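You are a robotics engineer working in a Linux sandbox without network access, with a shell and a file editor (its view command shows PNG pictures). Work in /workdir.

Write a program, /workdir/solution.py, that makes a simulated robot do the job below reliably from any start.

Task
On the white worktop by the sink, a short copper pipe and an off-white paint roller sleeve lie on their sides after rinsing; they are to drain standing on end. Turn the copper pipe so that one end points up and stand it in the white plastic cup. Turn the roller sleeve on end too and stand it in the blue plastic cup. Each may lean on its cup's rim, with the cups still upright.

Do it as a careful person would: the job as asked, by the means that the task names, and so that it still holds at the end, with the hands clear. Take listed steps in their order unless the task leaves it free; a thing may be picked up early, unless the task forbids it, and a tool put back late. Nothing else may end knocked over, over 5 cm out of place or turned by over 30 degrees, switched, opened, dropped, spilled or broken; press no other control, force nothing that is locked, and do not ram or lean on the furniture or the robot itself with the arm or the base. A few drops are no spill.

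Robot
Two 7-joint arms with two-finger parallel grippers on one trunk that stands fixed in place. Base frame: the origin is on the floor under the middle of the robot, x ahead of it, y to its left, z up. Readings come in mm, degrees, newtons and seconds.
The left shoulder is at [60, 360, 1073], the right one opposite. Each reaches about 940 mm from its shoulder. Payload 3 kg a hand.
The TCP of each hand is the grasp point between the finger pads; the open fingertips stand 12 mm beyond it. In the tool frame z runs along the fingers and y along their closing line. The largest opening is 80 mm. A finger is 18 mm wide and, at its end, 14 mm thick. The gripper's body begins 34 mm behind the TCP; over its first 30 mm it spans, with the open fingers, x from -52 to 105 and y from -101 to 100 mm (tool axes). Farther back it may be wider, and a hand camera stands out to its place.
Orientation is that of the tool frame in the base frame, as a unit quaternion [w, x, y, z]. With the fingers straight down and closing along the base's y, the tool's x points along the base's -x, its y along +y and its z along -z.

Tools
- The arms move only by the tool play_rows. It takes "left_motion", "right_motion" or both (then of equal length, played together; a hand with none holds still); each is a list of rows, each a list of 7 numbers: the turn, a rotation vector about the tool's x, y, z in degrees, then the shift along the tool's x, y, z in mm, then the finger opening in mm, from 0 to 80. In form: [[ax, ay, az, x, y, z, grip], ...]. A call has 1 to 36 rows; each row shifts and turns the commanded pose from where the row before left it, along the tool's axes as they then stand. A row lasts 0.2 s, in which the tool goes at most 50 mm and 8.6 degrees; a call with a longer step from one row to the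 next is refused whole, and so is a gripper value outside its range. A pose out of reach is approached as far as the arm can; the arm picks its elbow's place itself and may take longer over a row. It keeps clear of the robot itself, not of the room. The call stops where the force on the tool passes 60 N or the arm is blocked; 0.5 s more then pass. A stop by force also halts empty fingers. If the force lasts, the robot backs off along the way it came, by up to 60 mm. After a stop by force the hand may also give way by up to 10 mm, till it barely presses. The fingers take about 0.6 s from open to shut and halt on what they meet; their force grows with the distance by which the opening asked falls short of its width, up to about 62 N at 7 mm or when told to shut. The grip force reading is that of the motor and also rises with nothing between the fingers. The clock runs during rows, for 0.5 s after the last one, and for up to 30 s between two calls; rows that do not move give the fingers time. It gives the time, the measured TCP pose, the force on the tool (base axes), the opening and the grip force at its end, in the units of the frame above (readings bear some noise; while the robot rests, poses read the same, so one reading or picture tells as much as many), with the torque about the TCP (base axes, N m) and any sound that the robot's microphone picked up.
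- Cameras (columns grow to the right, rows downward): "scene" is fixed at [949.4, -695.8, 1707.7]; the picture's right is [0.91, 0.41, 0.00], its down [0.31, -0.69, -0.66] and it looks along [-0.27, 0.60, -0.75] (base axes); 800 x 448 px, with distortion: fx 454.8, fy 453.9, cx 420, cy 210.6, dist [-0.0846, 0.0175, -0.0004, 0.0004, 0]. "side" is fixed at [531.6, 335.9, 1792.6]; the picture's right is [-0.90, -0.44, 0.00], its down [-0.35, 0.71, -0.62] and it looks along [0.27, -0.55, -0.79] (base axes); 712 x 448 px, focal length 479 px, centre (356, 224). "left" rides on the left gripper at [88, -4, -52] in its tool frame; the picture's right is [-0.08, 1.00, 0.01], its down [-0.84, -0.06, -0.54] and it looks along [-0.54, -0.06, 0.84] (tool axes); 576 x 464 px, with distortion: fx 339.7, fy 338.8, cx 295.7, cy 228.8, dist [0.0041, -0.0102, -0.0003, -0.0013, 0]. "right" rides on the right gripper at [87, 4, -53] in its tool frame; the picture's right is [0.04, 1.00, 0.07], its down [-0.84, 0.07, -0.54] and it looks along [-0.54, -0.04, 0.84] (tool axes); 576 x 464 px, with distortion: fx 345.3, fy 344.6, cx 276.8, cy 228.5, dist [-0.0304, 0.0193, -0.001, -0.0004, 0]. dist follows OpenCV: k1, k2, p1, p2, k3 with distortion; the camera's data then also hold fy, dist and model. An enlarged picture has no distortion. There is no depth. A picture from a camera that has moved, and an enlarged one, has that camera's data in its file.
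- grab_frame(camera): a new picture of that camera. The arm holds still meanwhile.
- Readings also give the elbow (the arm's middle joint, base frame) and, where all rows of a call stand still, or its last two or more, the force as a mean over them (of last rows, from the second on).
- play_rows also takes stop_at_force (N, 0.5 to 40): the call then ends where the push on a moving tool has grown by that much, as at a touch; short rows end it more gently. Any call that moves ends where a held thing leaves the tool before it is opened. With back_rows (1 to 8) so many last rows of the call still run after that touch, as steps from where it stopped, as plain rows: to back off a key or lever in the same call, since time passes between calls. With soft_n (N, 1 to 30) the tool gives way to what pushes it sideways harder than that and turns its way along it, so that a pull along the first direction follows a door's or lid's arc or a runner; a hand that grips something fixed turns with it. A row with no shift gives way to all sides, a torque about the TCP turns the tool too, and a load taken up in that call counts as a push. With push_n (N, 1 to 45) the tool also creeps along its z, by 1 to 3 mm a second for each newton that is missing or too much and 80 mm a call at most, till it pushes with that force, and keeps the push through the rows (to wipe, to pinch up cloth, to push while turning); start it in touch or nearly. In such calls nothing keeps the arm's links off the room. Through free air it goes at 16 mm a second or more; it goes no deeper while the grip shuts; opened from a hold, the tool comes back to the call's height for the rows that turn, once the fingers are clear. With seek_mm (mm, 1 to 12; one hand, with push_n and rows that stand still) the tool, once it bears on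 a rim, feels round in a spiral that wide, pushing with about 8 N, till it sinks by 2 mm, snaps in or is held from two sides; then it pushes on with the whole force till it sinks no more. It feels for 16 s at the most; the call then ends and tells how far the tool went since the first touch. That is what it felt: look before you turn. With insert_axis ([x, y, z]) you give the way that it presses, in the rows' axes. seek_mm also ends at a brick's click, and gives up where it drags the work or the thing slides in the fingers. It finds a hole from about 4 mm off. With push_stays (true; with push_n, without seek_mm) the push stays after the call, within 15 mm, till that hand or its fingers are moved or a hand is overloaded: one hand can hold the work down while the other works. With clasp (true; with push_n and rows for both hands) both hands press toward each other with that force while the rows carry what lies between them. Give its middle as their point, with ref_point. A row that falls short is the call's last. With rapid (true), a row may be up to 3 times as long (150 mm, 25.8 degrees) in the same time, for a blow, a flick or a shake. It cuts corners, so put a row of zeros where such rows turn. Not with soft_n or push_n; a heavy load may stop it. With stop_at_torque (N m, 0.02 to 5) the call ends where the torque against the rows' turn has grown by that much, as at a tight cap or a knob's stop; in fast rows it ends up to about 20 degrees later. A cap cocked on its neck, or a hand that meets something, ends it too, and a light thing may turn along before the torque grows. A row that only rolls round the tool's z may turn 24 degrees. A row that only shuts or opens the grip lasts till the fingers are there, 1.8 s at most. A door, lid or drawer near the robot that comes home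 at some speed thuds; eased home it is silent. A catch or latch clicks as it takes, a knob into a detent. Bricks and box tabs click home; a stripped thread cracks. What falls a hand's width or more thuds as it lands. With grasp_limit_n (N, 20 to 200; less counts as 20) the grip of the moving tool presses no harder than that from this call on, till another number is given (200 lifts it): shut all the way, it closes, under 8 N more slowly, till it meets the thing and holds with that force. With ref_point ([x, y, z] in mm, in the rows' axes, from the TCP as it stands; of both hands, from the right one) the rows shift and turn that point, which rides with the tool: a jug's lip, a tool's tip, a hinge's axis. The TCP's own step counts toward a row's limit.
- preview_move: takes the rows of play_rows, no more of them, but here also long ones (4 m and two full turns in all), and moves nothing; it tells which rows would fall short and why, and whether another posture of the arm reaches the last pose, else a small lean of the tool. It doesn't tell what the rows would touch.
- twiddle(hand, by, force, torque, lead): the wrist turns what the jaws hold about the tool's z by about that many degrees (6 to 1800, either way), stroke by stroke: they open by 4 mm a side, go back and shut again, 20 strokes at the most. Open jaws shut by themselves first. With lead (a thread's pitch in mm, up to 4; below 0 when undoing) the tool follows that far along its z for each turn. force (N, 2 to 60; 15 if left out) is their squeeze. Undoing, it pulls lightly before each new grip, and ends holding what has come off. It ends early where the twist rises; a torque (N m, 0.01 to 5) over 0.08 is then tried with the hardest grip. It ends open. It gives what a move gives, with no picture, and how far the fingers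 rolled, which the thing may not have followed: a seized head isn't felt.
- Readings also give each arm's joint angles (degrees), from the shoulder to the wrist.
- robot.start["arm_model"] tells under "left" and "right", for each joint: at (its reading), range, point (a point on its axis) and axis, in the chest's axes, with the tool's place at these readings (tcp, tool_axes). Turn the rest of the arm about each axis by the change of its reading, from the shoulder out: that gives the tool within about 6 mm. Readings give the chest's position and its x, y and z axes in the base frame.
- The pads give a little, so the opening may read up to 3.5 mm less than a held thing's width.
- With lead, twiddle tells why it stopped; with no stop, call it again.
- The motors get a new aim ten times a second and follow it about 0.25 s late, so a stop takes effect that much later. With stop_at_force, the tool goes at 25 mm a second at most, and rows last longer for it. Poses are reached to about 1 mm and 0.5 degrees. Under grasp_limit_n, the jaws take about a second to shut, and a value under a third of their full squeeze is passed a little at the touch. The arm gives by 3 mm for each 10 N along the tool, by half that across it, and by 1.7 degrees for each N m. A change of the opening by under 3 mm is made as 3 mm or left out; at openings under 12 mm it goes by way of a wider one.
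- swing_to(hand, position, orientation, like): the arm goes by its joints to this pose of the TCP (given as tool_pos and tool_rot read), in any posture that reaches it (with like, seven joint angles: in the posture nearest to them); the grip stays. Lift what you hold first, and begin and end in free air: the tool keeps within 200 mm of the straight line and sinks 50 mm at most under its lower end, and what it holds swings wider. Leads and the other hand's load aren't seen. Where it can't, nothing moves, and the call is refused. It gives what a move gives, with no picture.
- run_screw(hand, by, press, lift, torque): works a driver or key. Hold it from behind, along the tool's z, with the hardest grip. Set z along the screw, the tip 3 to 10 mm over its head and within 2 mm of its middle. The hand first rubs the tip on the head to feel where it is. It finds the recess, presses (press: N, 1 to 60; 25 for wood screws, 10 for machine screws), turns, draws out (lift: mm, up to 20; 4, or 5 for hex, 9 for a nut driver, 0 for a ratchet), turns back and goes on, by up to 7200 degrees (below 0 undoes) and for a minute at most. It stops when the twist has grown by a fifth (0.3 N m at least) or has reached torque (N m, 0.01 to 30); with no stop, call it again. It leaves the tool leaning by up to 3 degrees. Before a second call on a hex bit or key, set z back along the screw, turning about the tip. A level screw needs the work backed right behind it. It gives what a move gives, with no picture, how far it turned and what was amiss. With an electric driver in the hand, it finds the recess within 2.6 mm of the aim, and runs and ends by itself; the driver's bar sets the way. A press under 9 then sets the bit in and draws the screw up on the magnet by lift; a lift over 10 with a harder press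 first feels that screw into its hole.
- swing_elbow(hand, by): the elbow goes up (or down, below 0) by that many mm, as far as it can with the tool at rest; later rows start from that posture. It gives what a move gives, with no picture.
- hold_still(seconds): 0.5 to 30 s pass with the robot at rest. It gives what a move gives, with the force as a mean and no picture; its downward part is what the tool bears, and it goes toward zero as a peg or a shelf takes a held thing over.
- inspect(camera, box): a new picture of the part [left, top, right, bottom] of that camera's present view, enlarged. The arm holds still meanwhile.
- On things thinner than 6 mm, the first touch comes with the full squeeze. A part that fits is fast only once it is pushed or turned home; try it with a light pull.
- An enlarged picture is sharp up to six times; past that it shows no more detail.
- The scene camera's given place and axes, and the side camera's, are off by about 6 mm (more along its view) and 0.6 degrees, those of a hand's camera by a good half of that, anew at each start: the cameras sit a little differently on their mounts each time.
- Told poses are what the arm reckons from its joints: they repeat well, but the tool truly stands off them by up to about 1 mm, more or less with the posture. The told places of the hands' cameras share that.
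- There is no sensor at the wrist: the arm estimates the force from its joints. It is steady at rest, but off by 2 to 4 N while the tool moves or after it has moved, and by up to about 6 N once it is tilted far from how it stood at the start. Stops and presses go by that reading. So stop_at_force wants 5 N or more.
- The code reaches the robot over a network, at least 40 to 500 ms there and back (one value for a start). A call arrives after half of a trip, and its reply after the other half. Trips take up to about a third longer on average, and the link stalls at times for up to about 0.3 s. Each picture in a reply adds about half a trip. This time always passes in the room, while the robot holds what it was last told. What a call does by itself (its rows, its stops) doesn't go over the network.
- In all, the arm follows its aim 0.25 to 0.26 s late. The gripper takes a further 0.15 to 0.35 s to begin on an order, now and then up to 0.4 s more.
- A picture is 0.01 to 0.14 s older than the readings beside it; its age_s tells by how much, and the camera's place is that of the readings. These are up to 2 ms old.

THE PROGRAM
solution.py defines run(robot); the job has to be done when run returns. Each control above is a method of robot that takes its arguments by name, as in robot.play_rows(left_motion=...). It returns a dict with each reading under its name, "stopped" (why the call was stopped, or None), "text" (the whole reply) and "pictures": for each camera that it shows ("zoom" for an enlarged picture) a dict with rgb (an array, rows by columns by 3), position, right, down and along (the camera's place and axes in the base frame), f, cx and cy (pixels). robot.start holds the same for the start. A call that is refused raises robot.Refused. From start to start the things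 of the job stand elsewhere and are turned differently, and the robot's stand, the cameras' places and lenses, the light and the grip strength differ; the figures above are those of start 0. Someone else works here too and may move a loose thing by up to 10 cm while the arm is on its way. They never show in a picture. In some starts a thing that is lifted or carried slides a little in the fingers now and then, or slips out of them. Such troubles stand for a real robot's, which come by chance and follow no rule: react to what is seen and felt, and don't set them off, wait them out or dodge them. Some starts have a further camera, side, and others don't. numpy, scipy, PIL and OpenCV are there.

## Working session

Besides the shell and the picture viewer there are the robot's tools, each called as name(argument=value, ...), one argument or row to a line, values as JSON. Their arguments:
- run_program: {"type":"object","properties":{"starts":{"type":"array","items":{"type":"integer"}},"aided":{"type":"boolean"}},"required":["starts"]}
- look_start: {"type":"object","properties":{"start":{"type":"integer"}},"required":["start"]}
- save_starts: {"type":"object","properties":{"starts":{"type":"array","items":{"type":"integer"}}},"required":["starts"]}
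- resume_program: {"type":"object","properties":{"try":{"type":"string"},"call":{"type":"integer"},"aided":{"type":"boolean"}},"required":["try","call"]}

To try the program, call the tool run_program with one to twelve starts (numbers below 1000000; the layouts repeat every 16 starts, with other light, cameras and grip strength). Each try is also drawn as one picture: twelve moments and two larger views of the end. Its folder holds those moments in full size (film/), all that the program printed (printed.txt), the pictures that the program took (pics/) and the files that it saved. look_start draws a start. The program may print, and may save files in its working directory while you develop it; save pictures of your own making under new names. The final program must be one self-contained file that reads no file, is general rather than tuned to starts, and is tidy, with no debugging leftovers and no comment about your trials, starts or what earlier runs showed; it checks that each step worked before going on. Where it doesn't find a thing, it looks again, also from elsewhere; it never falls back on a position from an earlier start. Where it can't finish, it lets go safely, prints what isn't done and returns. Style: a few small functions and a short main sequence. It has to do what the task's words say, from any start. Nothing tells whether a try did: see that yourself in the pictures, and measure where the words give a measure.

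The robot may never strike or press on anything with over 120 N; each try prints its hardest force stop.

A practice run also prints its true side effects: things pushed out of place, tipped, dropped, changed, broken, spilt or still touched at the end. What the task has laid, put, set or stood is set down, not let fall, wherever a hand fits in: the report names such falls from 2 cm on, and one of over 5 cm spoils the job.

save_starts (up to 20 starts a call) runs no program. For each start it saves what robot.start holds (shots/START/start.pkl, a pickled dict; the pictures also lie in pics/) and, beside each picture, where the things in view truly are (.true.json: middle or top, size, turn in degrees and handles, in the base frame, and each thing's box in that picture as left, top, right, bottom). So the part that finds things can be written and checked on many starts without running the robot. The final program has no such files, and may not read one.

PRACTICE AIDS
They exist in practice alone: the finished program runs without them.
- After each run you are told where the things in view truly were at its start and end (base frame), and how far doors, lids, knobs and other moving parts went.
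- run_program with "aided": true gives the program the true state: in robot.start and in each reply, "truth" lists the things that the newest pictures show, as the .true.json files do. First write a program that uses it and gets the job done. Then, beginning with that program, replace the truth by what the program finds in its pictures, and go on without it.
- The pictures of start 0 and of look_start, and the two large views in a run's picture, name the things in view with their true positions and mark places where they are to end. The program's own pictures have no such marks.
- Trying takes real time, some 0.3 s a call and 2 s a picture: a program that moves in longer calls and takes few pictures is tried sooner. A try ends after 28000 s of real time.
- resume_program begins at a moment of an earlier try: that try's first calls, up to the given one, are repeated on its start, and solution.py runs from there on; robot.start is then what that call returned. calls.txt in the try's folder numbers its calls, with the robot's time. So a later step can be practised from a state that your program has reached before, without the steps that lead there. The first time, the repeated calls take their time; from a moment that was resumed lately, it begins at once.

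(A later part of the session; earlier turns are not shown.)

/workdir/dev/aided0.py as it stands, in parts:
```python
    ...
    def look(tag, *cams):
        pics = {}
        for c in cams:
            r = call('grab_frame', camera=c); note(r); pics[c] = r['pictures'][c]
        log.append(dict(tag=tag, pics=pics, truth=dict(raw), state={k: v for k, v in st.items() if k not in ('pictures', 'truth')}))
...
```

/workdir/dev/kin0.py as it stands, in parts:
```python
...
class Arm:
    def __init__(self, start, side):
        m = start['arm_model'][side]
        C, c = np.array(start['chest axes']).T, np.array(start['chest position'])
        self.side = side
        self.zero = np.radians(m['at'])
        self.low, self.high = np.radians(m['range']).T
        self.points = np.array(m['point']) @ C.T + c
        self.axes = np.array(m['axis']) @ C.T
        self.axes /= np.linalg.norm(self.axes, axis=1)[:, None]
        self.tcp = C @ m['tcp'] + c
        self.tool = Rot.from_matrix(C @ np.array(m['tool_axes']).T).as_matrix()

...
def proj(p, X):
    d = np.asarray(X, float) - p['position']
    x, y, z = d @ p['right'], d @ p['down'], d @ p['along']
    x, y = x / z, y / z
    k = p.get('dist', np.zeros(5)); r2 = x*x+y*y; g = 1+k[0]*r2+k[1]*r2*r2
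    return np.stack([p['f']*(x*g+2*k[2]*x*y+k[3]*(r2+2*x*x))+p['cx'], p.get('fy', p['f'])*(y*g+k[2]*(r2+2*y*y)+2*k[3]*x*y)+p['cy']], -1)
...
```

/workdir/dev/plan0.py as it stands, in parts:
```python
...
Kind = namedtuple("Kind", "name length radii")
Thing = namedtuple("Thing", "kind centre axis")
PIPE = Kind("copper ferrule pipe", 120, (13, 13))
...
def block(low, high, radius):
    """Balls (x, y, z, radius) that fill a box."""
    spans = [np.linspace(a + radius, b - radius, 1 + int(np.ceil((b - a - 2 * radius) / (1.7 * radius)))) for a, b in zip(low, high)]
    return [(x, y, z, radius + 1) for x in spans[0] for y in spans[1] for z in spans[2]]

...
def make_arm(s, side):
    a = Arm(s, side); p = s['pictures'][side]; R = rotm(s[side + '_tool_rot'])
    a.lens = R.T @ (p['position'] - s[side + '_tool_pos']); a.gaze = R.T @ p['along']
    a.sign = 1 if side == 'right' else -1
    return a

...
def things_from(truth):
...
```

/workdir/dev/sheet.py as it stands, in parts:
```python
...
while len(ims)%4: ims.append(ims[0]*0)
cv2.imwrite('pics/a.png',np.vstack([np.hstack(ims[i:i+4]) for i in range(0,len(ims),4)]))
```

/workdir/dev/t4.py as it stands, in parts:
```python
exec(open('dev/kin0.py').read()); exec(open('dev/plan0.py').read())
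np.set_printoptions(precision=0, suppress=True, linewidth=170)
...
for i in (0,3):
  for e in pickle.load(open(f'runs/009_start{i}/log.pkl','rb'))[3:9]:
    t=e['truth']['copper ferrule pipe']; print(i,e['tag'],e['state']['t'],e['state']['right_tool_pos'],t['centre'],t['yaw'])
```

```bash
cd /workdir && cat > dev/t5.py <<'EOF'
exec(open('dev/kin0.py').read()); exec(open('dev/plan0.py').read())
import glob,cv2
np.set_printoptions(precision=2, suppress=True, linewidth=170)
D={}
for d in sorted(glob.glob('runs/009_*')+glob.glob('runs/010_*')):
    for e in pickle.load(open(d+'/log.pkl','rb')):
        if e['tag'] not in('start','survey'): continue
        T=things_from(e['truth'].values()); top=T[PIPE].centre[2]-13
        W=np.mean([t.centre for t in T.values()],0)
        for c,p in e['pics'].items():
            L=np.log(cv2.GaussianBlur(p['rgb'].astype(np.float32),(0,0),1)+10)
            F=np.stack([L.mean(2),L[...,0]-L[...,1],(L[...,0]+L[...,1])/2-L[...,2]],-1)
            def samp(X):
                uv=proj(p,X).astype(int); ok=(uv>=0).all(1)&(uv[:,0]<F.shape[1])&(uv[:,1]<F.shape[0]-(130 if c in('left','right') else 0))
                return F[uv[ok,1],uv[ok,0]],ok.mean()
            for k,t in T.items():
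                a=np.linspace(0,6.28,40); ring=np.stack([t.centre[0]+85*np.cos(a),t.centre[1]+85*np.sin(a),top+0*a],1)
                v,ok=samp(t.centre+np.linspace(-.3,.3,9)[:,None]*k.length*t.axis)
                b,ok2=samp(ring)
                if ok<1 or ok2<.5: continue
                b=b[b[:,0]>=np.median(b[:,0])-.15]
                D.setdefault(k.name,[]).append(np.median(v,0)-np.median(b,0))
                D.setdefault('top',[]).append(np.median(b,0))
for k,v in D.items():
    print(k,len(v)); print(np.percentile(v,[0,3,10,50,90,97,100],axis=0).T)
ims=[]
for d in sorted(glob.glob('runs/010_*')):
    e=pickle.load(open(d+'/log.pkl','rb'))
    for j in (1,2):
        im=cv2.resize(list(e[j]['pics'].values())[0]['rgb'][:,:,::-1],(288,232),interpolation=cv2.INTER_AREA); cv2.putText(im,d[14:],(5,20),0,.6,(0,0,255),2); ims.append(im)
cv2.imwrite('pics/a.png',np.vstack([np.hstack(ims[i:i+6]) for i in range(0,len(ims),6)]))
EOF
python3 dev/t5.py
```

```text
copper ferrule pipe 88
[[-1.15 -1.09 -1.01 -0.8  -0.17 -0.02  0.05]
 [ 0.09  0.15  0.23  0.45  0.5   0.56  0.59]
 [ 0.09  0.23  0.35  0.56  0.72  0.78  0.9 ]]
top 349
[[ 5.    5.09  5.19  5.33  5.45  5.5   5.58]
 [-0.07 -0.06 -0.02  0.04  0.09  0.12  0.16]
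 [-0.04 -0.02  0.05  0.11  0.17  0.19  0.26]]
white mixing cup 67
[[-1.37 -1.33 -1.23 -0.45  0.04  0.11  0.17]
 [-0.04 -0.03 -0.02  0.    0.01  0.02  0.02]
 [-0.04 -0.02 -0.01  0.03  0.07  0.09  0.12]]
mini roller sleeve 85
[[-0.65 -0.59 -0.44 -0.2  -0.03 -0.01  0.06]
 [-0.02  0.02  0.02  0.04  0.06  0.08  0.1 ]
 [ 0.08  0.08  0.09  0.11  0.17  0.19  0.22]]
blue mixing cup 68
[[-2.12 -1.78 -1.53 -0.88 -0.39 -0.24 -0.19]
 [-0.33 -0.3  -0.26 -0.21 -0.16 -0.14  0.05]
 [-0.53 -0.48 -0.46 -0.33 -0.24 -0.23  0.01]]
open soap paste tin 41
[[-0.09 -0.09 -0.08 -0.05  0.    0.06  0.1 ]
 [-0.06 -0.03 -0.03 -0.02  0.01  0.02  0.05]
 [ 0.06  0.07  0.09  0.11  0.13  0.14  0.14]]
```

View /workdir/pics/a.png

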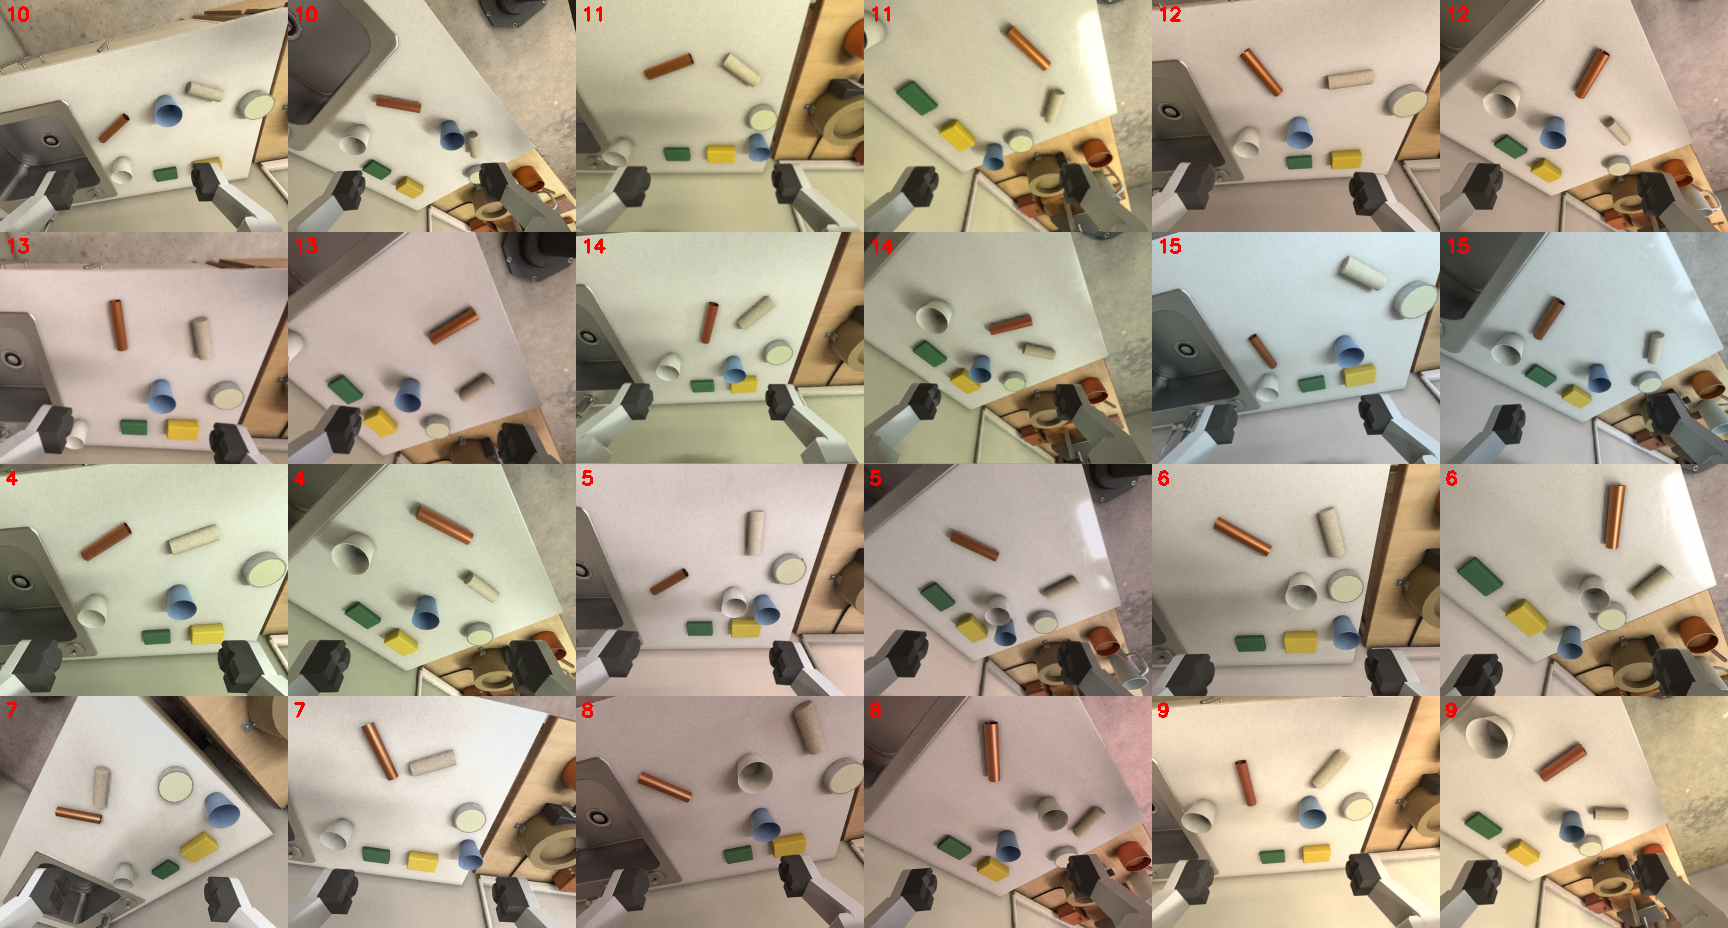

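```bash
cd /workdir && cat > dev/a_base.py <<'EOF'
"""Stand the copper pipe in the white cup and the roller sleeve in the blue cup.

Each rod is pinched near one end by a tilted hand, turned upright, lowered until it
touches its cup's floor and let go. Things are found by fitting their outlines and
tints to the pictures of several cameras. Lengths are in mm, in the base frame.
"""
from collections import namedtuple

import cv2
import numpy as np
from scipy.spatial import Delaunay
from scipy.spatial.transform import Rotation

UP = np.array([0.0, 0.0, 1.0])

# A kind of thing is a cut cone. Its tint is (red over green, yellow over blue) as
# compared with the worktop; squash is the share of its width that is left in a grip.
Kind = namedtuple("Kind", "name length radii tint spread upright squash", defaults=[1.0])
Thing = namedtuple("Thing", "kind centre axis")
PIPE = Kind("copper pipe", 120, (13, 13), (0.44, 0.58), 0.30, False)
SLEEVE = Kind("roller sleeve", 100, (15.5, 15.5), (0.04, 0.14), 0.07, False)
WHITE_CUP = Kind("white cup", 70, (26, 35.5), (0.0, 0.03), 0.08, True)
BLUE_CUP = Kind("blue cup", 70, (26, 35.5), (-0.21, -0.34), 0.16, True)
TIN = Kind("soap tin", 30, (40, 40), (-0.02, 0.09), 0.08, True)
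KINDS = (BLUE_CUP, PIPE, TIN, SLEEVE, WHITE_CUP)
JOBS = ((PIPE, WHITE_CUP), (SLEEVE, BLUE_CUP))

USUAL_WORKTOP = 900   # only to aim the cameras, until the height is measured
CUP_FLOOR = 4         # thickness of a cup's floor
OPENING = 56          # of the fingers, to take or leave a rod
HOVER = 110           # height from which the hand goes straight down
TRIES = 12


class Setback(Exception):
    """A step did not work; the job goes on after a new look."""


# ---------------------------------------------------------------- geometry

def norm(v):
    return np.linalg.norm(v, axis=-1)


def unit(v):
    return v / (norm(v)[..., None] + 1e-9)


def turn(vector):
    return Rotation.from_rotvec(vector).as_matrix()


def level(heading):
    """Level unit vectors with these headings."""
    return np.stack([np.cos(heading), np.sin(heading), np.zeros_like(heading)], -1)


def disc(centre, radius, step, height):
    """A level grid of points round a centre."""
    x, y = np.mgrid[-radius:radius + 1:step, -radius:radius + 1:step].reshape(2, -1)
    points = np.stack([x + centre[0], y + centre[1], np.full(len(x), height)], 1)
    return points[np.hypot(x, y) <= radius]


def spine(thing, count=7):
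    """Points along a thing's axis, from end to end."""
    return thing.centre + np.linspace(-0.5, 0.5, count)[:, None] * thing.kind.length * thing.axis


def rest_height(kind):
    """Height of a thing's middle over the worktop."""
    return kind.length / 2 if kind.upright else kind.radii[0]


def block(low, high, radius):
    """Balls (x, y, z, radius) that fill a box."""
    xs, ys, zs = (np.linspace(a + radius, b - radius, int((b - a) / (1.7 * radius)) + 1)
                  for a, b in zip(low, high))
    return [(x, y, z, radius + 1) for x in xs for y in ys for z in zs]


# ---------------------------------------------------------------- the arm's model

class Arm:
    """Kinematics and shape of one arm, and what its hand holds."""

    def __init__(self, side, readings):
        self.side, self.readings = side, readings
        self.mirror = 1 if side == "right" else -1
        model = readings["arm_model"][side]
        chest, origin = np.array(readings["chest axes"]), np.array(readings["chest position"])
        self.zero = np.radians(model["at"])
        self.low, self.high = np.radians(model["range"]).T
        self.points = model["point"] @ chest + origin
        self.axes = unit(model["axis"] @ chest)
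        self.tcp = model["tcp"] @ chest + origin
        self.tool = Rotation.from_matrix((model["tool_axes"] @ chest).T).as_matrix()
        self.shoulder = self.points[0]
        camera, (position, rotation) = readings["pictures"][side], self.pose
        self.camera = (camera["position"] - 16 * camera["along"] - position) @ rotation
        self.load = None     # the held rod, in the tool frame
        self.barred = []     # postures that met with a refusal or an obstacle

    @property
    def pose(self):
        quaternion = np.roll(self.readings[f"{self.side}_tool_rot"], -1)
        return (np.array(self.readings[f"{self.side}_tool_pos"]),
                Rotation.from_quat(quaternion).as_matrix())

    @property
    def joints(self):
        return np.radians(self.readings[f"{self.side}_joint angles"])

    @property
    def opening(self):
        return self.readings[f"{self.side}_gripper_width"]

    def heading(self, point):
        way = point - self.shoulder
        return np.arctan2(way[..., 1], way[..., 0])

    def forward(self, joints):
        """Tool positions and rotations, joint places and axes, for rows of joint angles."""
        joints = np.atleast_2d(joints)
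        rotation, shift = np.tile(np.eye(3), (len(joints), 1, 1)), 0
        points, axes = [], []
        for point, axis, angle in zip(self.points, self.axes, (joints - self.zero).T):
            points.append(rotation @ point + shift)
            axes.append(rotation @ axis)
            rotation = rotation @ turn(angle[:, None] * axis)
            shift = points[-1] - rotation @ point
        return (rotation @ self.tcp + shift, rotation @ self.tool,
                np.stack(points, 1), np.stack(axes, 1))

    def inverse(self, positions, rotations, joints, steps):
        """The joint angles nearest to the given ones for these poses, and which get there."""
        for _ in range(steps):
            tcp, tool, points, axes = self.forward(joints)
            twist = Rotation.from_matrix(rotations @ tool.swapaxes(1, 2)).as_rotvec()
            miss = np.hstack([(positions - tcp) / 300, twist])
            effect = np.concatenate([np.cross(axes, tcp[:, None] - points) / 300, axes], 2)
            damping = (1e-4 + 0.02 * norm(miss) ** 2)[:, None, None] * np.eye(6)
            pull = np.linalg.solve(effect.swapaxes(1, 2) @ effect + damping, miss[..., None])
            joints = np.clip(joints + (effect @ pull)[..., 0], self.low + 0.05, self.high - 0.05)
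        return joints, norm(miss) < 2e-3

    def body(self, joints, opening, load=None):
        """Centres and radii of balls that cover arm and load; the fingers' six come first."""
        hand = [(0, sign * (opening / 2 + y), z, radius) for sign in (-1, 1)
                for y, z, radius in ((7, 1, 13), (14, -14, 13), (17, -30, 15))]
        hand += block((-20, -102, -112), (20, 102, -37), 11)
        hand += block((-52, -16, -86), (-20, 16, -49), 8)
        hand += [(*self.camera, 21), (60, 0, -82, 12), (0, -70, -135, 35), (0, 70, -135, 35)]
        hand += [(0, 0, z, 50) for z in (-140, -180, -220, -255)]
        if load:
            hand += [(*point, load.kind.radii[0] + 2) for point in spine(load, 9)[1:-1]]
        hand = np.array(hand)
        tcp, tool, points, axes = self.forward(joints)
        elbow, wrist = points[:, 3], points[:, 4]
        links = [(elbow + aside * axes[:, 3], 75) for aside in (-45, 45)]
        links += [(wrist + self.mirror * (aside * axes[:, 5] - back * axes[:, 4]), radius)
                  for back, aside, radius in ((330, 0, 72), (260, 0, 70), (200, 25, 62),
                                              (130, 70, 50), (70, 80, 52), (0, 65, 62), (0, 0, 62))]
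        centres = [tcp[:, None] + hand[:, :3] @ tool.swapaxes(1, 2)]
        centres += [centre[:, None] for centre, _ in links]
        return np.concatenate(centres, 1), np.append(hand[:, 3], [radius for _, radius in links])

EOF
cat > dev/b_see.py <<'EOF'

# ---------------------------------------------------------------- seeing

Fit = namedtuple("Fit", "view thing match seen")
GOOD_MATCH = 0.15


class View:
    """One picture, with its edges, its tints and the parts that the robot hides."""

    def __init__(self, name, picture, balls, worktop, offset=0):
        self.name, self.picture = name, picture
        self.eye = picture["position"] + offset
        self.axes = np.array([picture["right"], picture["down"], picture["along"]])
        red, green, blue = np.log(picture["rgb"].astype(np.float32) + 10).transpose(2, 0, 1)
        light = cv2.GaussianBlur((red + green + blue) / 3, (0, 0), 0.7)
        tint = cv2.GaussianBlur(np.dstack([red - green, (red + green) / 2 - blue]), (0, 0), 1.2)
        self.edges = self.edge_field(np.dstack([light, 2.5 * tint]))
        self.free = self.unhidden(light.shape, *balls)
        pixels = self.project(worktop)
        samples = self.read(tint, pixels)[self.read(self.free, pixels) > 0]
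        self.tint = tint - np.median(samples if len(samples) > 20 else tint.reshape(-1, 2), 0)

    @staticmethod
    def edge_field(image):
        """Per pixel, a complex number: an edge's sharpness, and twice its direction."""
        slope = cv2.Scharr(image, -1, 0, 1) - 1j * cv2.Scharr(image, -1, 1, 0)
        power = (abs(slope) ** 2).sum(2)
        usual = 0.7 * cv2.GaussianBlur(power, (0, 0), 4) + 2 * np.median(power) + 0.01
        return (slope ** 2).sum(2) / (power + usual)

    def unhidden(self, shape, centres, radii):
        free = np.zeros(shape, np.uint8)
        free[2:-2, 2:-2] = 1
        depths, distances = (centres - self.eye) @ self.axes[2], norm(centres - self.eye)
        for pixel, radius, depth, distance in zip(self.project(centres), radii, depths, distances):
            if depth > max(radius, 0.5 * distance):
                size = int(self.picture["f"] * radius / depth)
                cv2.circle(free, pixel.astype(int).tolist(), size, 0, -1)
        return free

    def project(self, points):
        camera = self.picture
        x, y, depth = np.moveaxis((points - self.eye) @ self.axes.T, -1, 0)
        x, y = x / np.maximum(depth, 1), y / np.maximum(depth, 1)
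        k1, k2 = camera.get("dist", (0, 0))[:2]
        square = np.minimum(x * x + y * y, 1.6)
        bend = 1 + k1 * square + k2 * square ** 2
        return np.stack([camera["f"] * x * bend + camera["cx"],
                         camera.get("fy", camera["f"]) * y * bend + camera["cy"]], -1)

    @staticmethod
    def read(image, pixels):
        columns = np.clip(pixels[..., 0], 0, image.shape[1] - 1).astype(int)
        rows = np.clip(pixels[..., 1], 0, image.shape[0] - 1).astype(int)
        return image[rows, columns]

    def likeness(self, kind, pixels):
        """How well the tint at these pixels suits a kind of thing, from 0 to 1."""
        miss = (self.read(self.tint, pixels) - kind.tint) * (1.5, 1) / kind.spread
        return 1 / (1 + 0.3 * (miss ** 2).sum(-1) ** 2)

    def outline(self, kind, centres, axes):
        """Middles and vectors, in pixels, of short strokes along the outline at each pose."""
        along = ((self.eye - centres) * axes).sum(1)
        front = self.eye - centres - along[:, None] * axes
        girth = np.mean(kind.radii) + np.diff(kind.radii) * along / kind.length
        limb = np.arccos(np.clip(girth / norm(front), -1, 1))[:, None]
        frames = np.stack([unit(front), kind.squash * np.cross(axes, unit(front)), axes], 1)

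        def curve(angles, ends):
            angles, ends = np.broadcast_arrays(angles, ends)
            radius = np.interp(ends, (-1, 1), kind.radii)
            points = [radius * np.cos(angles), radius * np.sin(angles), ends * kind.length / 2]
            return self.project(centres[:, None] + np.stack(points, -1) @ frames)

        curves = []
        for sign in (-1, 1):
            arc = np.where(sign * along[:, None] > kind.length / 2, np.pi, limb)
            curves.append(curve(arc * np.linspace(-1, 1, 31 if kind.upright else 15), sign))
            curves.append(curve(sign * limb, (limb > 0) * np.linspace(-1, 1, kind.length // 6)))
        return (np.concatenate([(c[:, 1:] + c[:, :-1]) / 2 for c in curves], 1),
                np.concatenate([np.diff(c, axis=1) for c in curves], 1))

    def match(self, kind, centres, axes):
        """How well a thing at each pose suits the picture, and what share of it is in view."""
        middles, strokes = self.outline(kind, centres, axes)
        strokes = strokes[..., 0] + 1j * strokes[..., 1]
        lengths = abs(strokes) + 1e-9
        weights = self.read(self.free, middles) * lengths / lengths.sum(1, keepdims=True)
        seen = weights.sum(1)
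        edges = (self.read(self.edges, middles) * (strokes / lengths).conj() ** 2).real
        inside = 0.7 * middles + 0.3 * self.project(centres)[:, None]
        tint = (weights * self.likeness(kind, inside)).sum(1) / (seen + 1e-9)
        return tint * (weights * edges).sum(1) / (0.8 * seen + 0.2), seen

    def refine(self, thing, shifts, turns=(), rounds=7):
        """The best fit near a pose, which may shift and turn by about the given vectors."""
        chance = np.random.default_rng(0)
        for reach in 0.6 ** np.arange(rounds):
            steps = reach * chance.uniform(-1, 1, (60 * (len(shifts) + len(turns)), 6))
            steps[0] = 0
            centres = thing.centre + steps[:, :len(shifts)] @ np.array(shifts)
            axes = turn(steps[:, 3:3 + len(turns)] @ np.reshape(turns, (-1, 3))) @ thing.axis
            match, seen = self.match(thing.kind, centres, axes)
            best = match.argmax()
            thing = Thing(thing.kind, centres[best], axes[best])
        return Fit(self, thing, match[best], seen[best])

    def guesses(self, kind, places):
        """The three most promising poses of a thing that rests at one of these places."""
        pixels = self.project(places)
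        likeness = self.likeness(kind, pixels) * self.read(self.free, pixels)
        axes = UP[None] if kind.upright else level(np.radians(np.arange(0, 180, 7.5)))
        centres = np.repeat(places[likeness > 0.5], len(axes), 0)
        axes = np.resize(axes, centres.shape)
        match = np.zeros(len(centres))
        for first in range(0, len(centres), 1000):
            part = slice(first, first + 1000)
            match[part] = self.match(kind, centres[part], axes[part])[0]
        found = []
        while len(found) < 3 and match.max(initial=0) > GOOD_MATCH / 2:
            best = match.argmax()
            found.append(Thing(kind, centres[best], axes[best]))
            match[norm(centres - centres[best]) < 15] = 0
        return found


def settle(views, thing, slack):
    """Each view's own fit of a thing that rests on the worktop."""
    turns = [] if thing.kind.upright else [0.1 * UP]
    return [view.refine(thing, slack * np.eye(3)[:2], turns) for view in views]


def support(fits):
    """Above zero where the views agree that the thing is there."""
    return sum(fit.seen * (fit.match - GOOD_MATCH) for fit in fits)


def sight_lines(fits):
    """Normal equations (matrix, right side) for the point nearest to the lines of sight."""
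    matrix, side = np.zeros((3, 3)), np.zeros(3)
    for fit in fits:
        line = fit.thing.centre - fit.view.eye
        weight = max(support([fit]), 0) / (2 + 0.008 * norm(line)) ** 2
        across = weight * (np.eye(3) - np.outer(unit(line), unit(line)))
        matrix, side = matrix + across, side + across @ fit.thing.centre
    return matrix, side


def merge(fits):
    """One pose from the fits of several views, at the height that they share."""
    clearest = max(fits, key=lambda fit: sight_lines([fit])[0].trace()).thing
    matrix, side = sight_lines(fits)
    shift = np.linalg.solve(matrix[:2, :2], (side - matrix @ clearest.centre)[:2])
    return clearest._replace(centre=clearest.centre + [*shift, 0])


def find(views, kind, places, slack):
    """The fits of the best supported pose of a thing among these places; none if it isn't there."""
    guesses = [guess for view in views for guess in view.guesses(kind, places)]
    return max([[]] + [settle(views, guess, slack) for guess in guesses], key=support)

EOF
cat > dev/data.py <<'EOF'
import pickle,glob,time,sys
exec(open('/workdir/dev/a_base.py').read()); exec(open('/workdir/dev/b_see.py').read())
np.set_printoptions(precision=2, suppress=True, linewidth=190)
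NAMES={'copper ferrule pipe':PIPE,'mini roller sleeve':SLEEVE,'white mixing cup':WHITE_CUP,'blue mixing cup':BLUE_CUP,'open soap paste tin':TIN}
def truth_things(tr):
    out={}
    for n,t in tr.items():
        if n in NAMES:
            k=NAMES[n]; out[k]=Thing(k,np.array(t['centre']),UP if k.upright or t['tilt']>60 else level(np.radians(t['yaw'])))
    return out
def load(d):
    log=pickle.load(open(d+'/log.pkl','rb'))
    rd=dict(log[0]['state']); rd['pictures']=log[0]['pics']
    return log,rd,[Arm(s,rd) for s in ('left','right')]
def balls(arms):
    b=[a.body(a.joints,a.opening,a.load) for a in arms]
    return np.concatenate([c[0] for c,_ in b]),np.concatenate([r for _,r in b])
def draw(view,things,scale=1):
    im=view.picture['rgb'][:,:,::-1].copy(); im[view.free==0]//=2
    im=cv2.resize(im,None,fx=scale,fy=scale)
    for t in things:
        m,_=view.outline(t.kind,t.centre[None],t.axis[None])
        for p in m[0]:
            if abs(p).max()<5000: cv2.circle(im,(p*scale).astype(int).tolist(),1,(0,0,255),-1)
    return im
RUNS=sorted(glob.glob('/workdir/runs/009_*')+glob.glob('/workdir/runs/010_*'),key=lambda d:int(d.split('start')[1]))
EOF
cat > dev/t6.py <<'EOF'
exec(open('/workdir/dev/data.py').read())
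for d in RUNS[int(sys.argv[1])::2]:
    log,rd,arms=load(d); T=truth_things(log[2]['truth']); top=T[PIPE].centre[2]-13
    W=(T[PIPE].centre+T[BLUE_CUP].centre)/2
    views=[]
    for e in log[:3]:
        rd.update(e['state'])
        for c,p in e['pics'].items():
            if e['tag']=='survey' or c=='scene': views.append(View(c,p,balls(arms),disc(W,200,15,top)))
    o=[]
    for k in KINDS:
        t0=time.time()
        G=[settle(views,g,10) for v in views for g in v.guesses(k,disc(W,480,4,top+rest_height(k)))]
        G.sort(key=support,reverse=True)
        err=lambda f: norm(np.mean([x.thing.centre for x in f],0)-T[k].centre)
        good=[f for f in G if err(f)<20]; bad=[f for f in G if err(f)>=30]
        s=k.name[:2]+' '
        if good and support(good[0])>0: s+='e%.0f [%s] %.2f'%(norm(merge(good[0]).centre-T[k].centre),' '.join('%2.0f'%(100*f.match) for f in good[0]),support(good[0]))
        else: s+='MISS'
        o.append(s+' /%.2f %.0fs'%(support(bad[0]) if bad else -1,time.time()-t0))
    print(d[-2:],' | '.join(o),flush=True)
EOF
export OMP_NUM_THREADS=1; (python3 dev/t6.py 0 > /tmp/o0 2>&1 & python3 dev/t6.py 1 > /tmp/o1 2>&1; wait); cat /tmp/o0 /tmp/o1
```

```text
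t0 bl e3 [69 69 67] 1.60 /-1.00 0s | co e1 [58 78 74] 1.66 /-1.00 1s | so e4 [38 57 48] 0.98 /0.10 1s | ro e2 [61 66 56] 1.37 /0.30 3s | wh e8 [54 35 48] 0.61 /0.19 1s
Traceback (most recent call last):
  File "/workdir/dev/t6.py", line 16, in <module>
    good=[f for f in G if err(f)<20]; bad=[f for f in G if err(f)>=30]
                          ~~~^^^
  File "/workdir/dev/t6.py", line 15, in <lambda>
    err=lambda f: norm(np.mean([x.thing.centre for x in f],0)-T[k].centre)
                                                              ~^^^
KeyError: Kind(name='soap tin', length=30, radii=(40, 40), tint=(-0.02, 0.09), spread=0.08, upright=True, squash=1.0)
t1 bl e8 [72 73 71] 1.70 /-1.00 0s | co e5 [75 76 74] 1.80 /-1.00 1s | so e9 [58 52 51] 0.91 /0.32 1s | ro e6 [54 47 54] 1.10 /0.30 2s | wh e6 [60 55 58] 1.28 /0.20 1s
Traceback (most recent call last):
  File "/workdir/dev/t6.py", line 16, in <module>
    good=[f for f in G if err(f)<20]; bad=[f for f in G if err(f)>=30]
                          ~~~^^^
  File "/workdir/dev/t6.py", line 15, in <lambda>
    err=lambda f: norm(np.mean([x.thing.centre for x in f],0)-T[k].centre)
                                                              ~^^^
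KeyError: Kind(name='soap tin', length=30, radii=(40, 40), tint=(-0.02, 0.09), spread=0.08, upright=True, squash=1.0)
```

```bash
cd /workdir && sed -i "s/^    for k in KINDS:/    T={**truth_things(log[-1]['truth']),**T}\n    for k in [k for k in KINDS if k in T]:/; s| /%.2f %.0fs'%(support(bad\[0\]) if bad else -1,time.time()-t0)| /%.2f'%(support(bad[0]) if bad else -1)|" dev/t6.py
export OMP_NUM_THREADS=1; (python3 dev/t6.py 0 > /tmp/o0 2>&1 & python3 dev/t6.py 1 > /tmp/o1 2>&1; wait); cat /tmp/o0 /tmp/o1
```

```text
t0 bl e3 [69 69 67] 1.60 /-1.00 | co e1 [58 78 74] 1.66 /-1.00 | so e4 [38 57 48] 0.98 /0.10 | ro e2 [61 66 56] 1.37 /0.30 | wh e8 [54 35 48] 0.61 /0.19
t2 bl e2 [72 65 63] 1.56 /-0.35 | co e1 [77 76 68] 1.75 /-1.00 | so e4 [52 53 54] 0.87 /0.14 | ro e5 [50 60 54] 1.19 /0.34 | wh e6 [58 56 59] 1.29 /0.30
t4 bl e2 [74 67 68] 1.64 /-1.00 | co e3 [81 74 71] 1.80 /-1.00 | so e8 [38 51 57] 0.82 /0.15 | ro e3 [56 57 56] 1.23 /0.31 | wh e4 [61 50 53] 1.19 /0.40
t6 bl e3 [73 72 70] 1.71 /-1.00 | co e6 [75 79 72] 1.81 /-1.00 | so e2 [56 56 48] 1.15 /0.16 | ro e4 [55 54 57] 1.21 /0.15 | wh e4 [51 59 53] 1.18 /0.23
t8 bl e2 [72 72 72] 1.70 /-1.00 | co e1 [81 78 74] 1.88 /-1.00 | so e4 [33 51 34] 0.53 /0.36 | ro e2 [43 51 57] 1.06 /0.17 | wh e3 [59 62 56] 1.31 /0.10
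10 bl e6 [62 64 66] 1.47 /-1.00 | co e3 [76 80 80] 1.91 /-1.00 | so e8 [50 54 29] 0.87 /0.15 | ro e6 [20 56 55] 0.86 /0.42 | wh e4 [56 64 62] 1.36 /0.11
12 bl e2 [75 69 67] 1.67 /-1.00 | co e2 [70 73 73] 1.72 /-1.00 | so e1 [49 52 53] 1.09 /0.19 | ro e2 [64 61 64] 1.44 /0.31 | wh e3 [44 56 57] 1.12 /0.37
14 bl e2 [77 69 64] 1.65 /-1.00 | co e0 [81 73 75] 1.84 /-1.00 | so e4 [53 60 52] 0.95 /0.43 | ro e1 [59 64 62] 1.40 /0.37 | wh e2 [61 67 61] 1.45 /0.24
t1 bl e8 [72 73 71] 1.70 /-1.00 | co e5 [75 76 74] 1.80 /-1.00 | so e9 [58 52 51] 0.91 /0.32 | ro e6 [54 47 54] 1.10 /0.30 | wh e6 [60 55 58] 1.28 /0.20
t3 bl e5 [76 73 65] 1.69 /-1.00 | co e4 [79 75 69] 1.79 /-1.00 | so e3 [59  0 52] 0.67 /0.14 | ro e2 [52 36 51] 0.65 /0.40 | wh e7 [63 56 40] 1.00 /0.45
t5 bl e6 [72 68 51] 1.46 /-0.10 | co e1 [81 78 80] 1.94 /-1.00 | so e6 [57 58 55] 1.26 /0.10 | ro e5 [56 52 52] 1.15 /0.34 | wh e4 [42 52 56] 1.05 /0.40
t7 bl e3 [68 75 70] 1.68 /-1.00 | co e4 [74 71 75] 1.75 /-1.00 | so e5 [59 61 57] 1.32 /0.16 | ro e4 [50 55 58] 1.18 /0.24 | wh e4 [16 60 54] 0.85 /0.30
t9 bl e2 [69 69 68] 1.61 /-1.00 | co e2 [54 78 74] 1.61 /-1.00 | so e4 [29 57 57] 0.98 /0.32 | ro e3 [60 56 59] 1.31 /0.23 | wh e4 [50 53 63] 1.21 /0.36
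11 bl e4 [71 69 68] 1.63 /-1.00 | co e2 [74 68 71] 1.68 /-1.00 | so e2 [62 57 55] 1.28 /0.18 | ro e3 [62 58 58] 1.33 /0.09 | wh e5 [66 48 40] 0.92 /0.41
13 bl e6 [68 71 68] 1.62 /-1.00 | co e5 [54 72 75] 1.57 /-1.00 | so e8 [43 59 57] 1.14 /0.09 | ro e6 [55 55 55] 1.20 /0.17 | wh e9 [45 50 46] 0.58 /0.47
15 bl e11 [64 65 71] 1.55 /-1.00 | co e9 [77 77 75] 1.83 /-1.00 | so e10 [53 55 48] 0.77 /0.17 | ro e8 [59 49 59] 1.21 /0.42 | wh e12 [63 49 53] 1.20 /0.36
```

```bash
cd /workdir && python3 - <<'EOF'
s=open('dev/b_see.py').read()
s=s.replace("GOOD_MATCH = 0.15","GOOD_MATCH = 0.32")
s=s.replace('''worktop, offset=0):
        self.name, self.picture = name, picture
        self.eye = picture["position"] + offset
        self.axes = np.array([picture["right"], picture["down"], picture["along"]])
''','''worktop, mount_error):
        self.name, self.picture = name, picture
        axes = np.array([picture["right"], picture["down"], picture["along"]])
        self.eye = picture["position"] + mount_error[:3] @ axes
        self.axes = turn(mount_error[3:]).T @ axes
''')
s=s.replace("match.max(initial=0) > GOOD_MATCH / 2","match.max(initial=0) > 0.1")
s+='''
def adjust(sightings):
    """Mount errors of the cameras, and the worktop's height, at which the views agree best."""
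    names = sorted({fit.view.name for fits in sightings for fit in fits})
    doubt = [np.array([4, 4, 7, 0.01, 0.01, 0.01]) * (0.6 if name in ("left", "right") else 1)
             for name in names]
    rows = [np.diag(1 / np.concatenate(doubt + [np.full(2 * len(sightings) + 1, 100)]))]
    sides = [np.zeros(len(rows[0]))]
    for number, fits in enumerate(sightings):
        for fit in fits:
            line, axes = fit.thing.centre - fit.view.eye, fit.view.axes
            mount, place = 6 * names.index(fit.view.name), 6 * len(names) + 2 * number
            effect = np.zeros((3, len(rows[0])))
            effect[:, mount:mount + 6] = -np.vstack([axes, np.cross(axes, line)]).T
            effect[:, [place, place + 1, -1]] = np.eye(3)
            across = 3 * max(support([fit]), 0) * (np.eye(3) - np.outer(unit(line), unit(line)))
            rows.append(across @ effect)
            sides.append(across @ (fit.thing.centre - fits[0].thing.centre))
    solution = np.linalg.lstsq(np.vstack(rows), np.concatenate(sides), rcond=None)[0]
    return {name: solution[6 * i:6 * i + 6] for i, name in enumerate(names)}, solution[-1]

'''
open('dev/b_see.py','w').write(s)
EOF
cat > dev/t7.py <<'EOF'
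exec(open('/workdir/dev/data.py').read())
Z=np.zeros(6); G={}
for d in RUNS[int(sys.argv[1])::2]:
    log,rd,arms=load(d); T=truth_things(log[2]['truth']); top=T[PIPE].centre[2]-13
    W=(T[PIPE].centre+T[BLUE_CUP].centre)/2
    def mk(err,top,use):
        views=[]
        for e in log[:3]:
            rd.update(e['state'])
            for c,p in e['pics'].items():
                if e['tag']=='survey' or c in use: views.append(View(c,p,balls(arms),disc(W,200,15,top),err.get(c,Z)))
        return views
    o=[]
    for use in (('scene',),('scene','left','right'),('scene','left','right','side')):
        views=mk({},top+5,use)
        S=[settle(views,T[k]._replace(centre=T[k].centre+5*UP),14) for k in T]
        err,dz=adjust(S); t2=top+5+dz
        views=mk(err,t2,use)
        F={k:settle(views,T[k]._replace(centre=T[k].centre+(5+dz)*UP),8) for k in T if k is not TIN}
        o.append('dz %5.1f '%(5+dz)+' '.join('%2.0f'%norm((merge(F[k]).centre-T[k].centre)[:2]) for k in F))
    print(d[-2:],' | '.join(o),flush=True)
    pickle.dump((err,t2),open(d+'/cal.pkl','wb'))
    for rb in (24,25,26,27,28):
        for rt in (34.5,35.2,36):
            G.setdefault((rb,rt),[]).extend(f.match for k in (BLUE_CUP,) for f in settle(views[-2:],merge(F[k])._replace(kind=k._replace(radii=(rb,rt))),3))
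print({k:round(float(np.mean(v)),3) for k,v in G.items()})
EOF
export OMP_NUM_THREADS=1; (python3 dev/t7.py 0 > /tmp/o0 2>&1 & python3 dev/t7.py 1 > /tmp/o1 2>&1; wait); cat /tmp/o0 /tmp/o1
```

```text
t0 dz  -4.9  1  3  4  1 | dz   2.2  1  2  2  1 | dz   2.1  1  1  2  1
t2 dz   3.1  2  3  3  1 | dz  -1.4  1  0  1  2 | dz  -1.0  2  1  1  2
t4 dz   6.0  2  3  1  1 | dz   5.3  2  2  1  2 | dz   4.9  2  2  1  2
t6 dz  -2.3  2  0  3  3 | dz   1.2  0  0  1  2 | dz   0.2  0  1  1  2
t8 dz  -2.7  0  1  1  1 | dz   0.4  1  1  1  0 | dz  -0.1  1  1  1  0
10 dz   4.4  1  5  3  2 | dz   0.8  0  2  1  1 | dz   0.9  0  2  1  1
12 dz   5.2  1  1  1  2 | dz   5.8  0  2  0  2 | dz   5.6  0  2  0  2
14 dz  -4.4  2  3  1  2 | dz  -3.5  2  2  1  2 | dz  -3.3  2  2  1  2
{(24, 34.5): 0.648, (24, 35.2): 0.652, (24, 36): 0.639, (25, 34.5): 0.67, (25, 35.2): 0.675, (25, 36): 0.662, (26, 34.5): 0.68, (26, 35.2): 0.689, (26, 36): 0.678, (27, 34.5): 0.681, (27, 35.2): 0.69, (27, 36): 0.681, (28, 34.5): 0.67, (28, 35.2): 0.681, (28, 36): 0.672}
t1 dz   5.6  1  1  1  1 | dz   2.7  0  0  1  1 | dz   2.2  0  0  1  1
t3 dz   6.2  0  2  3  1 | dz   4.4  0  1  2  1 | dz   3.9  0  2  2  1
t5 dz  -0.6  2  1  2  2 | dz  -1.3  1  1  1  1 | dz  -1.2  1  1  1  1
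t7 dz   0.3  1  1  1  1 | dz   0.5  1  1  1  1 | dz   0.6  1  1  1  1
t9 dz   3.8  1  0  2  1 | dz   1.0  1  0  2  1 | dz   0.8  0  0  1  1
11 dz   5.4  2  2  3  1 | dz   0.8  1  2  1  2 | dz   0.8  1  2  1  2
13 dz  -1.8  1  2  2  2 | dz   0.3  2  2  2  2 | dz   0.7  2  2  2  2
15 dz   6.8  2  2  1  2 | dz   3.4  2  2  2  2 | dz   3.7  2  2  2  2
{(24, 34.5): 0.663, (24, 35.2): 0.667, (24, 36): 0.653, (25, 34.5): 0.681, (25, 35.2): 0.686, (25, 36): 0.673, (26, 34.5): 0.691, (26, 35.2): 0.696, (26, 36): 0.685, (27, 34.5): 0.69, (27, 35.2): 0.696, (27, 36): 0.686, (28, 34.5): 0.68, (28, 35.2): 0.686, (28, 36): 0.676}
```

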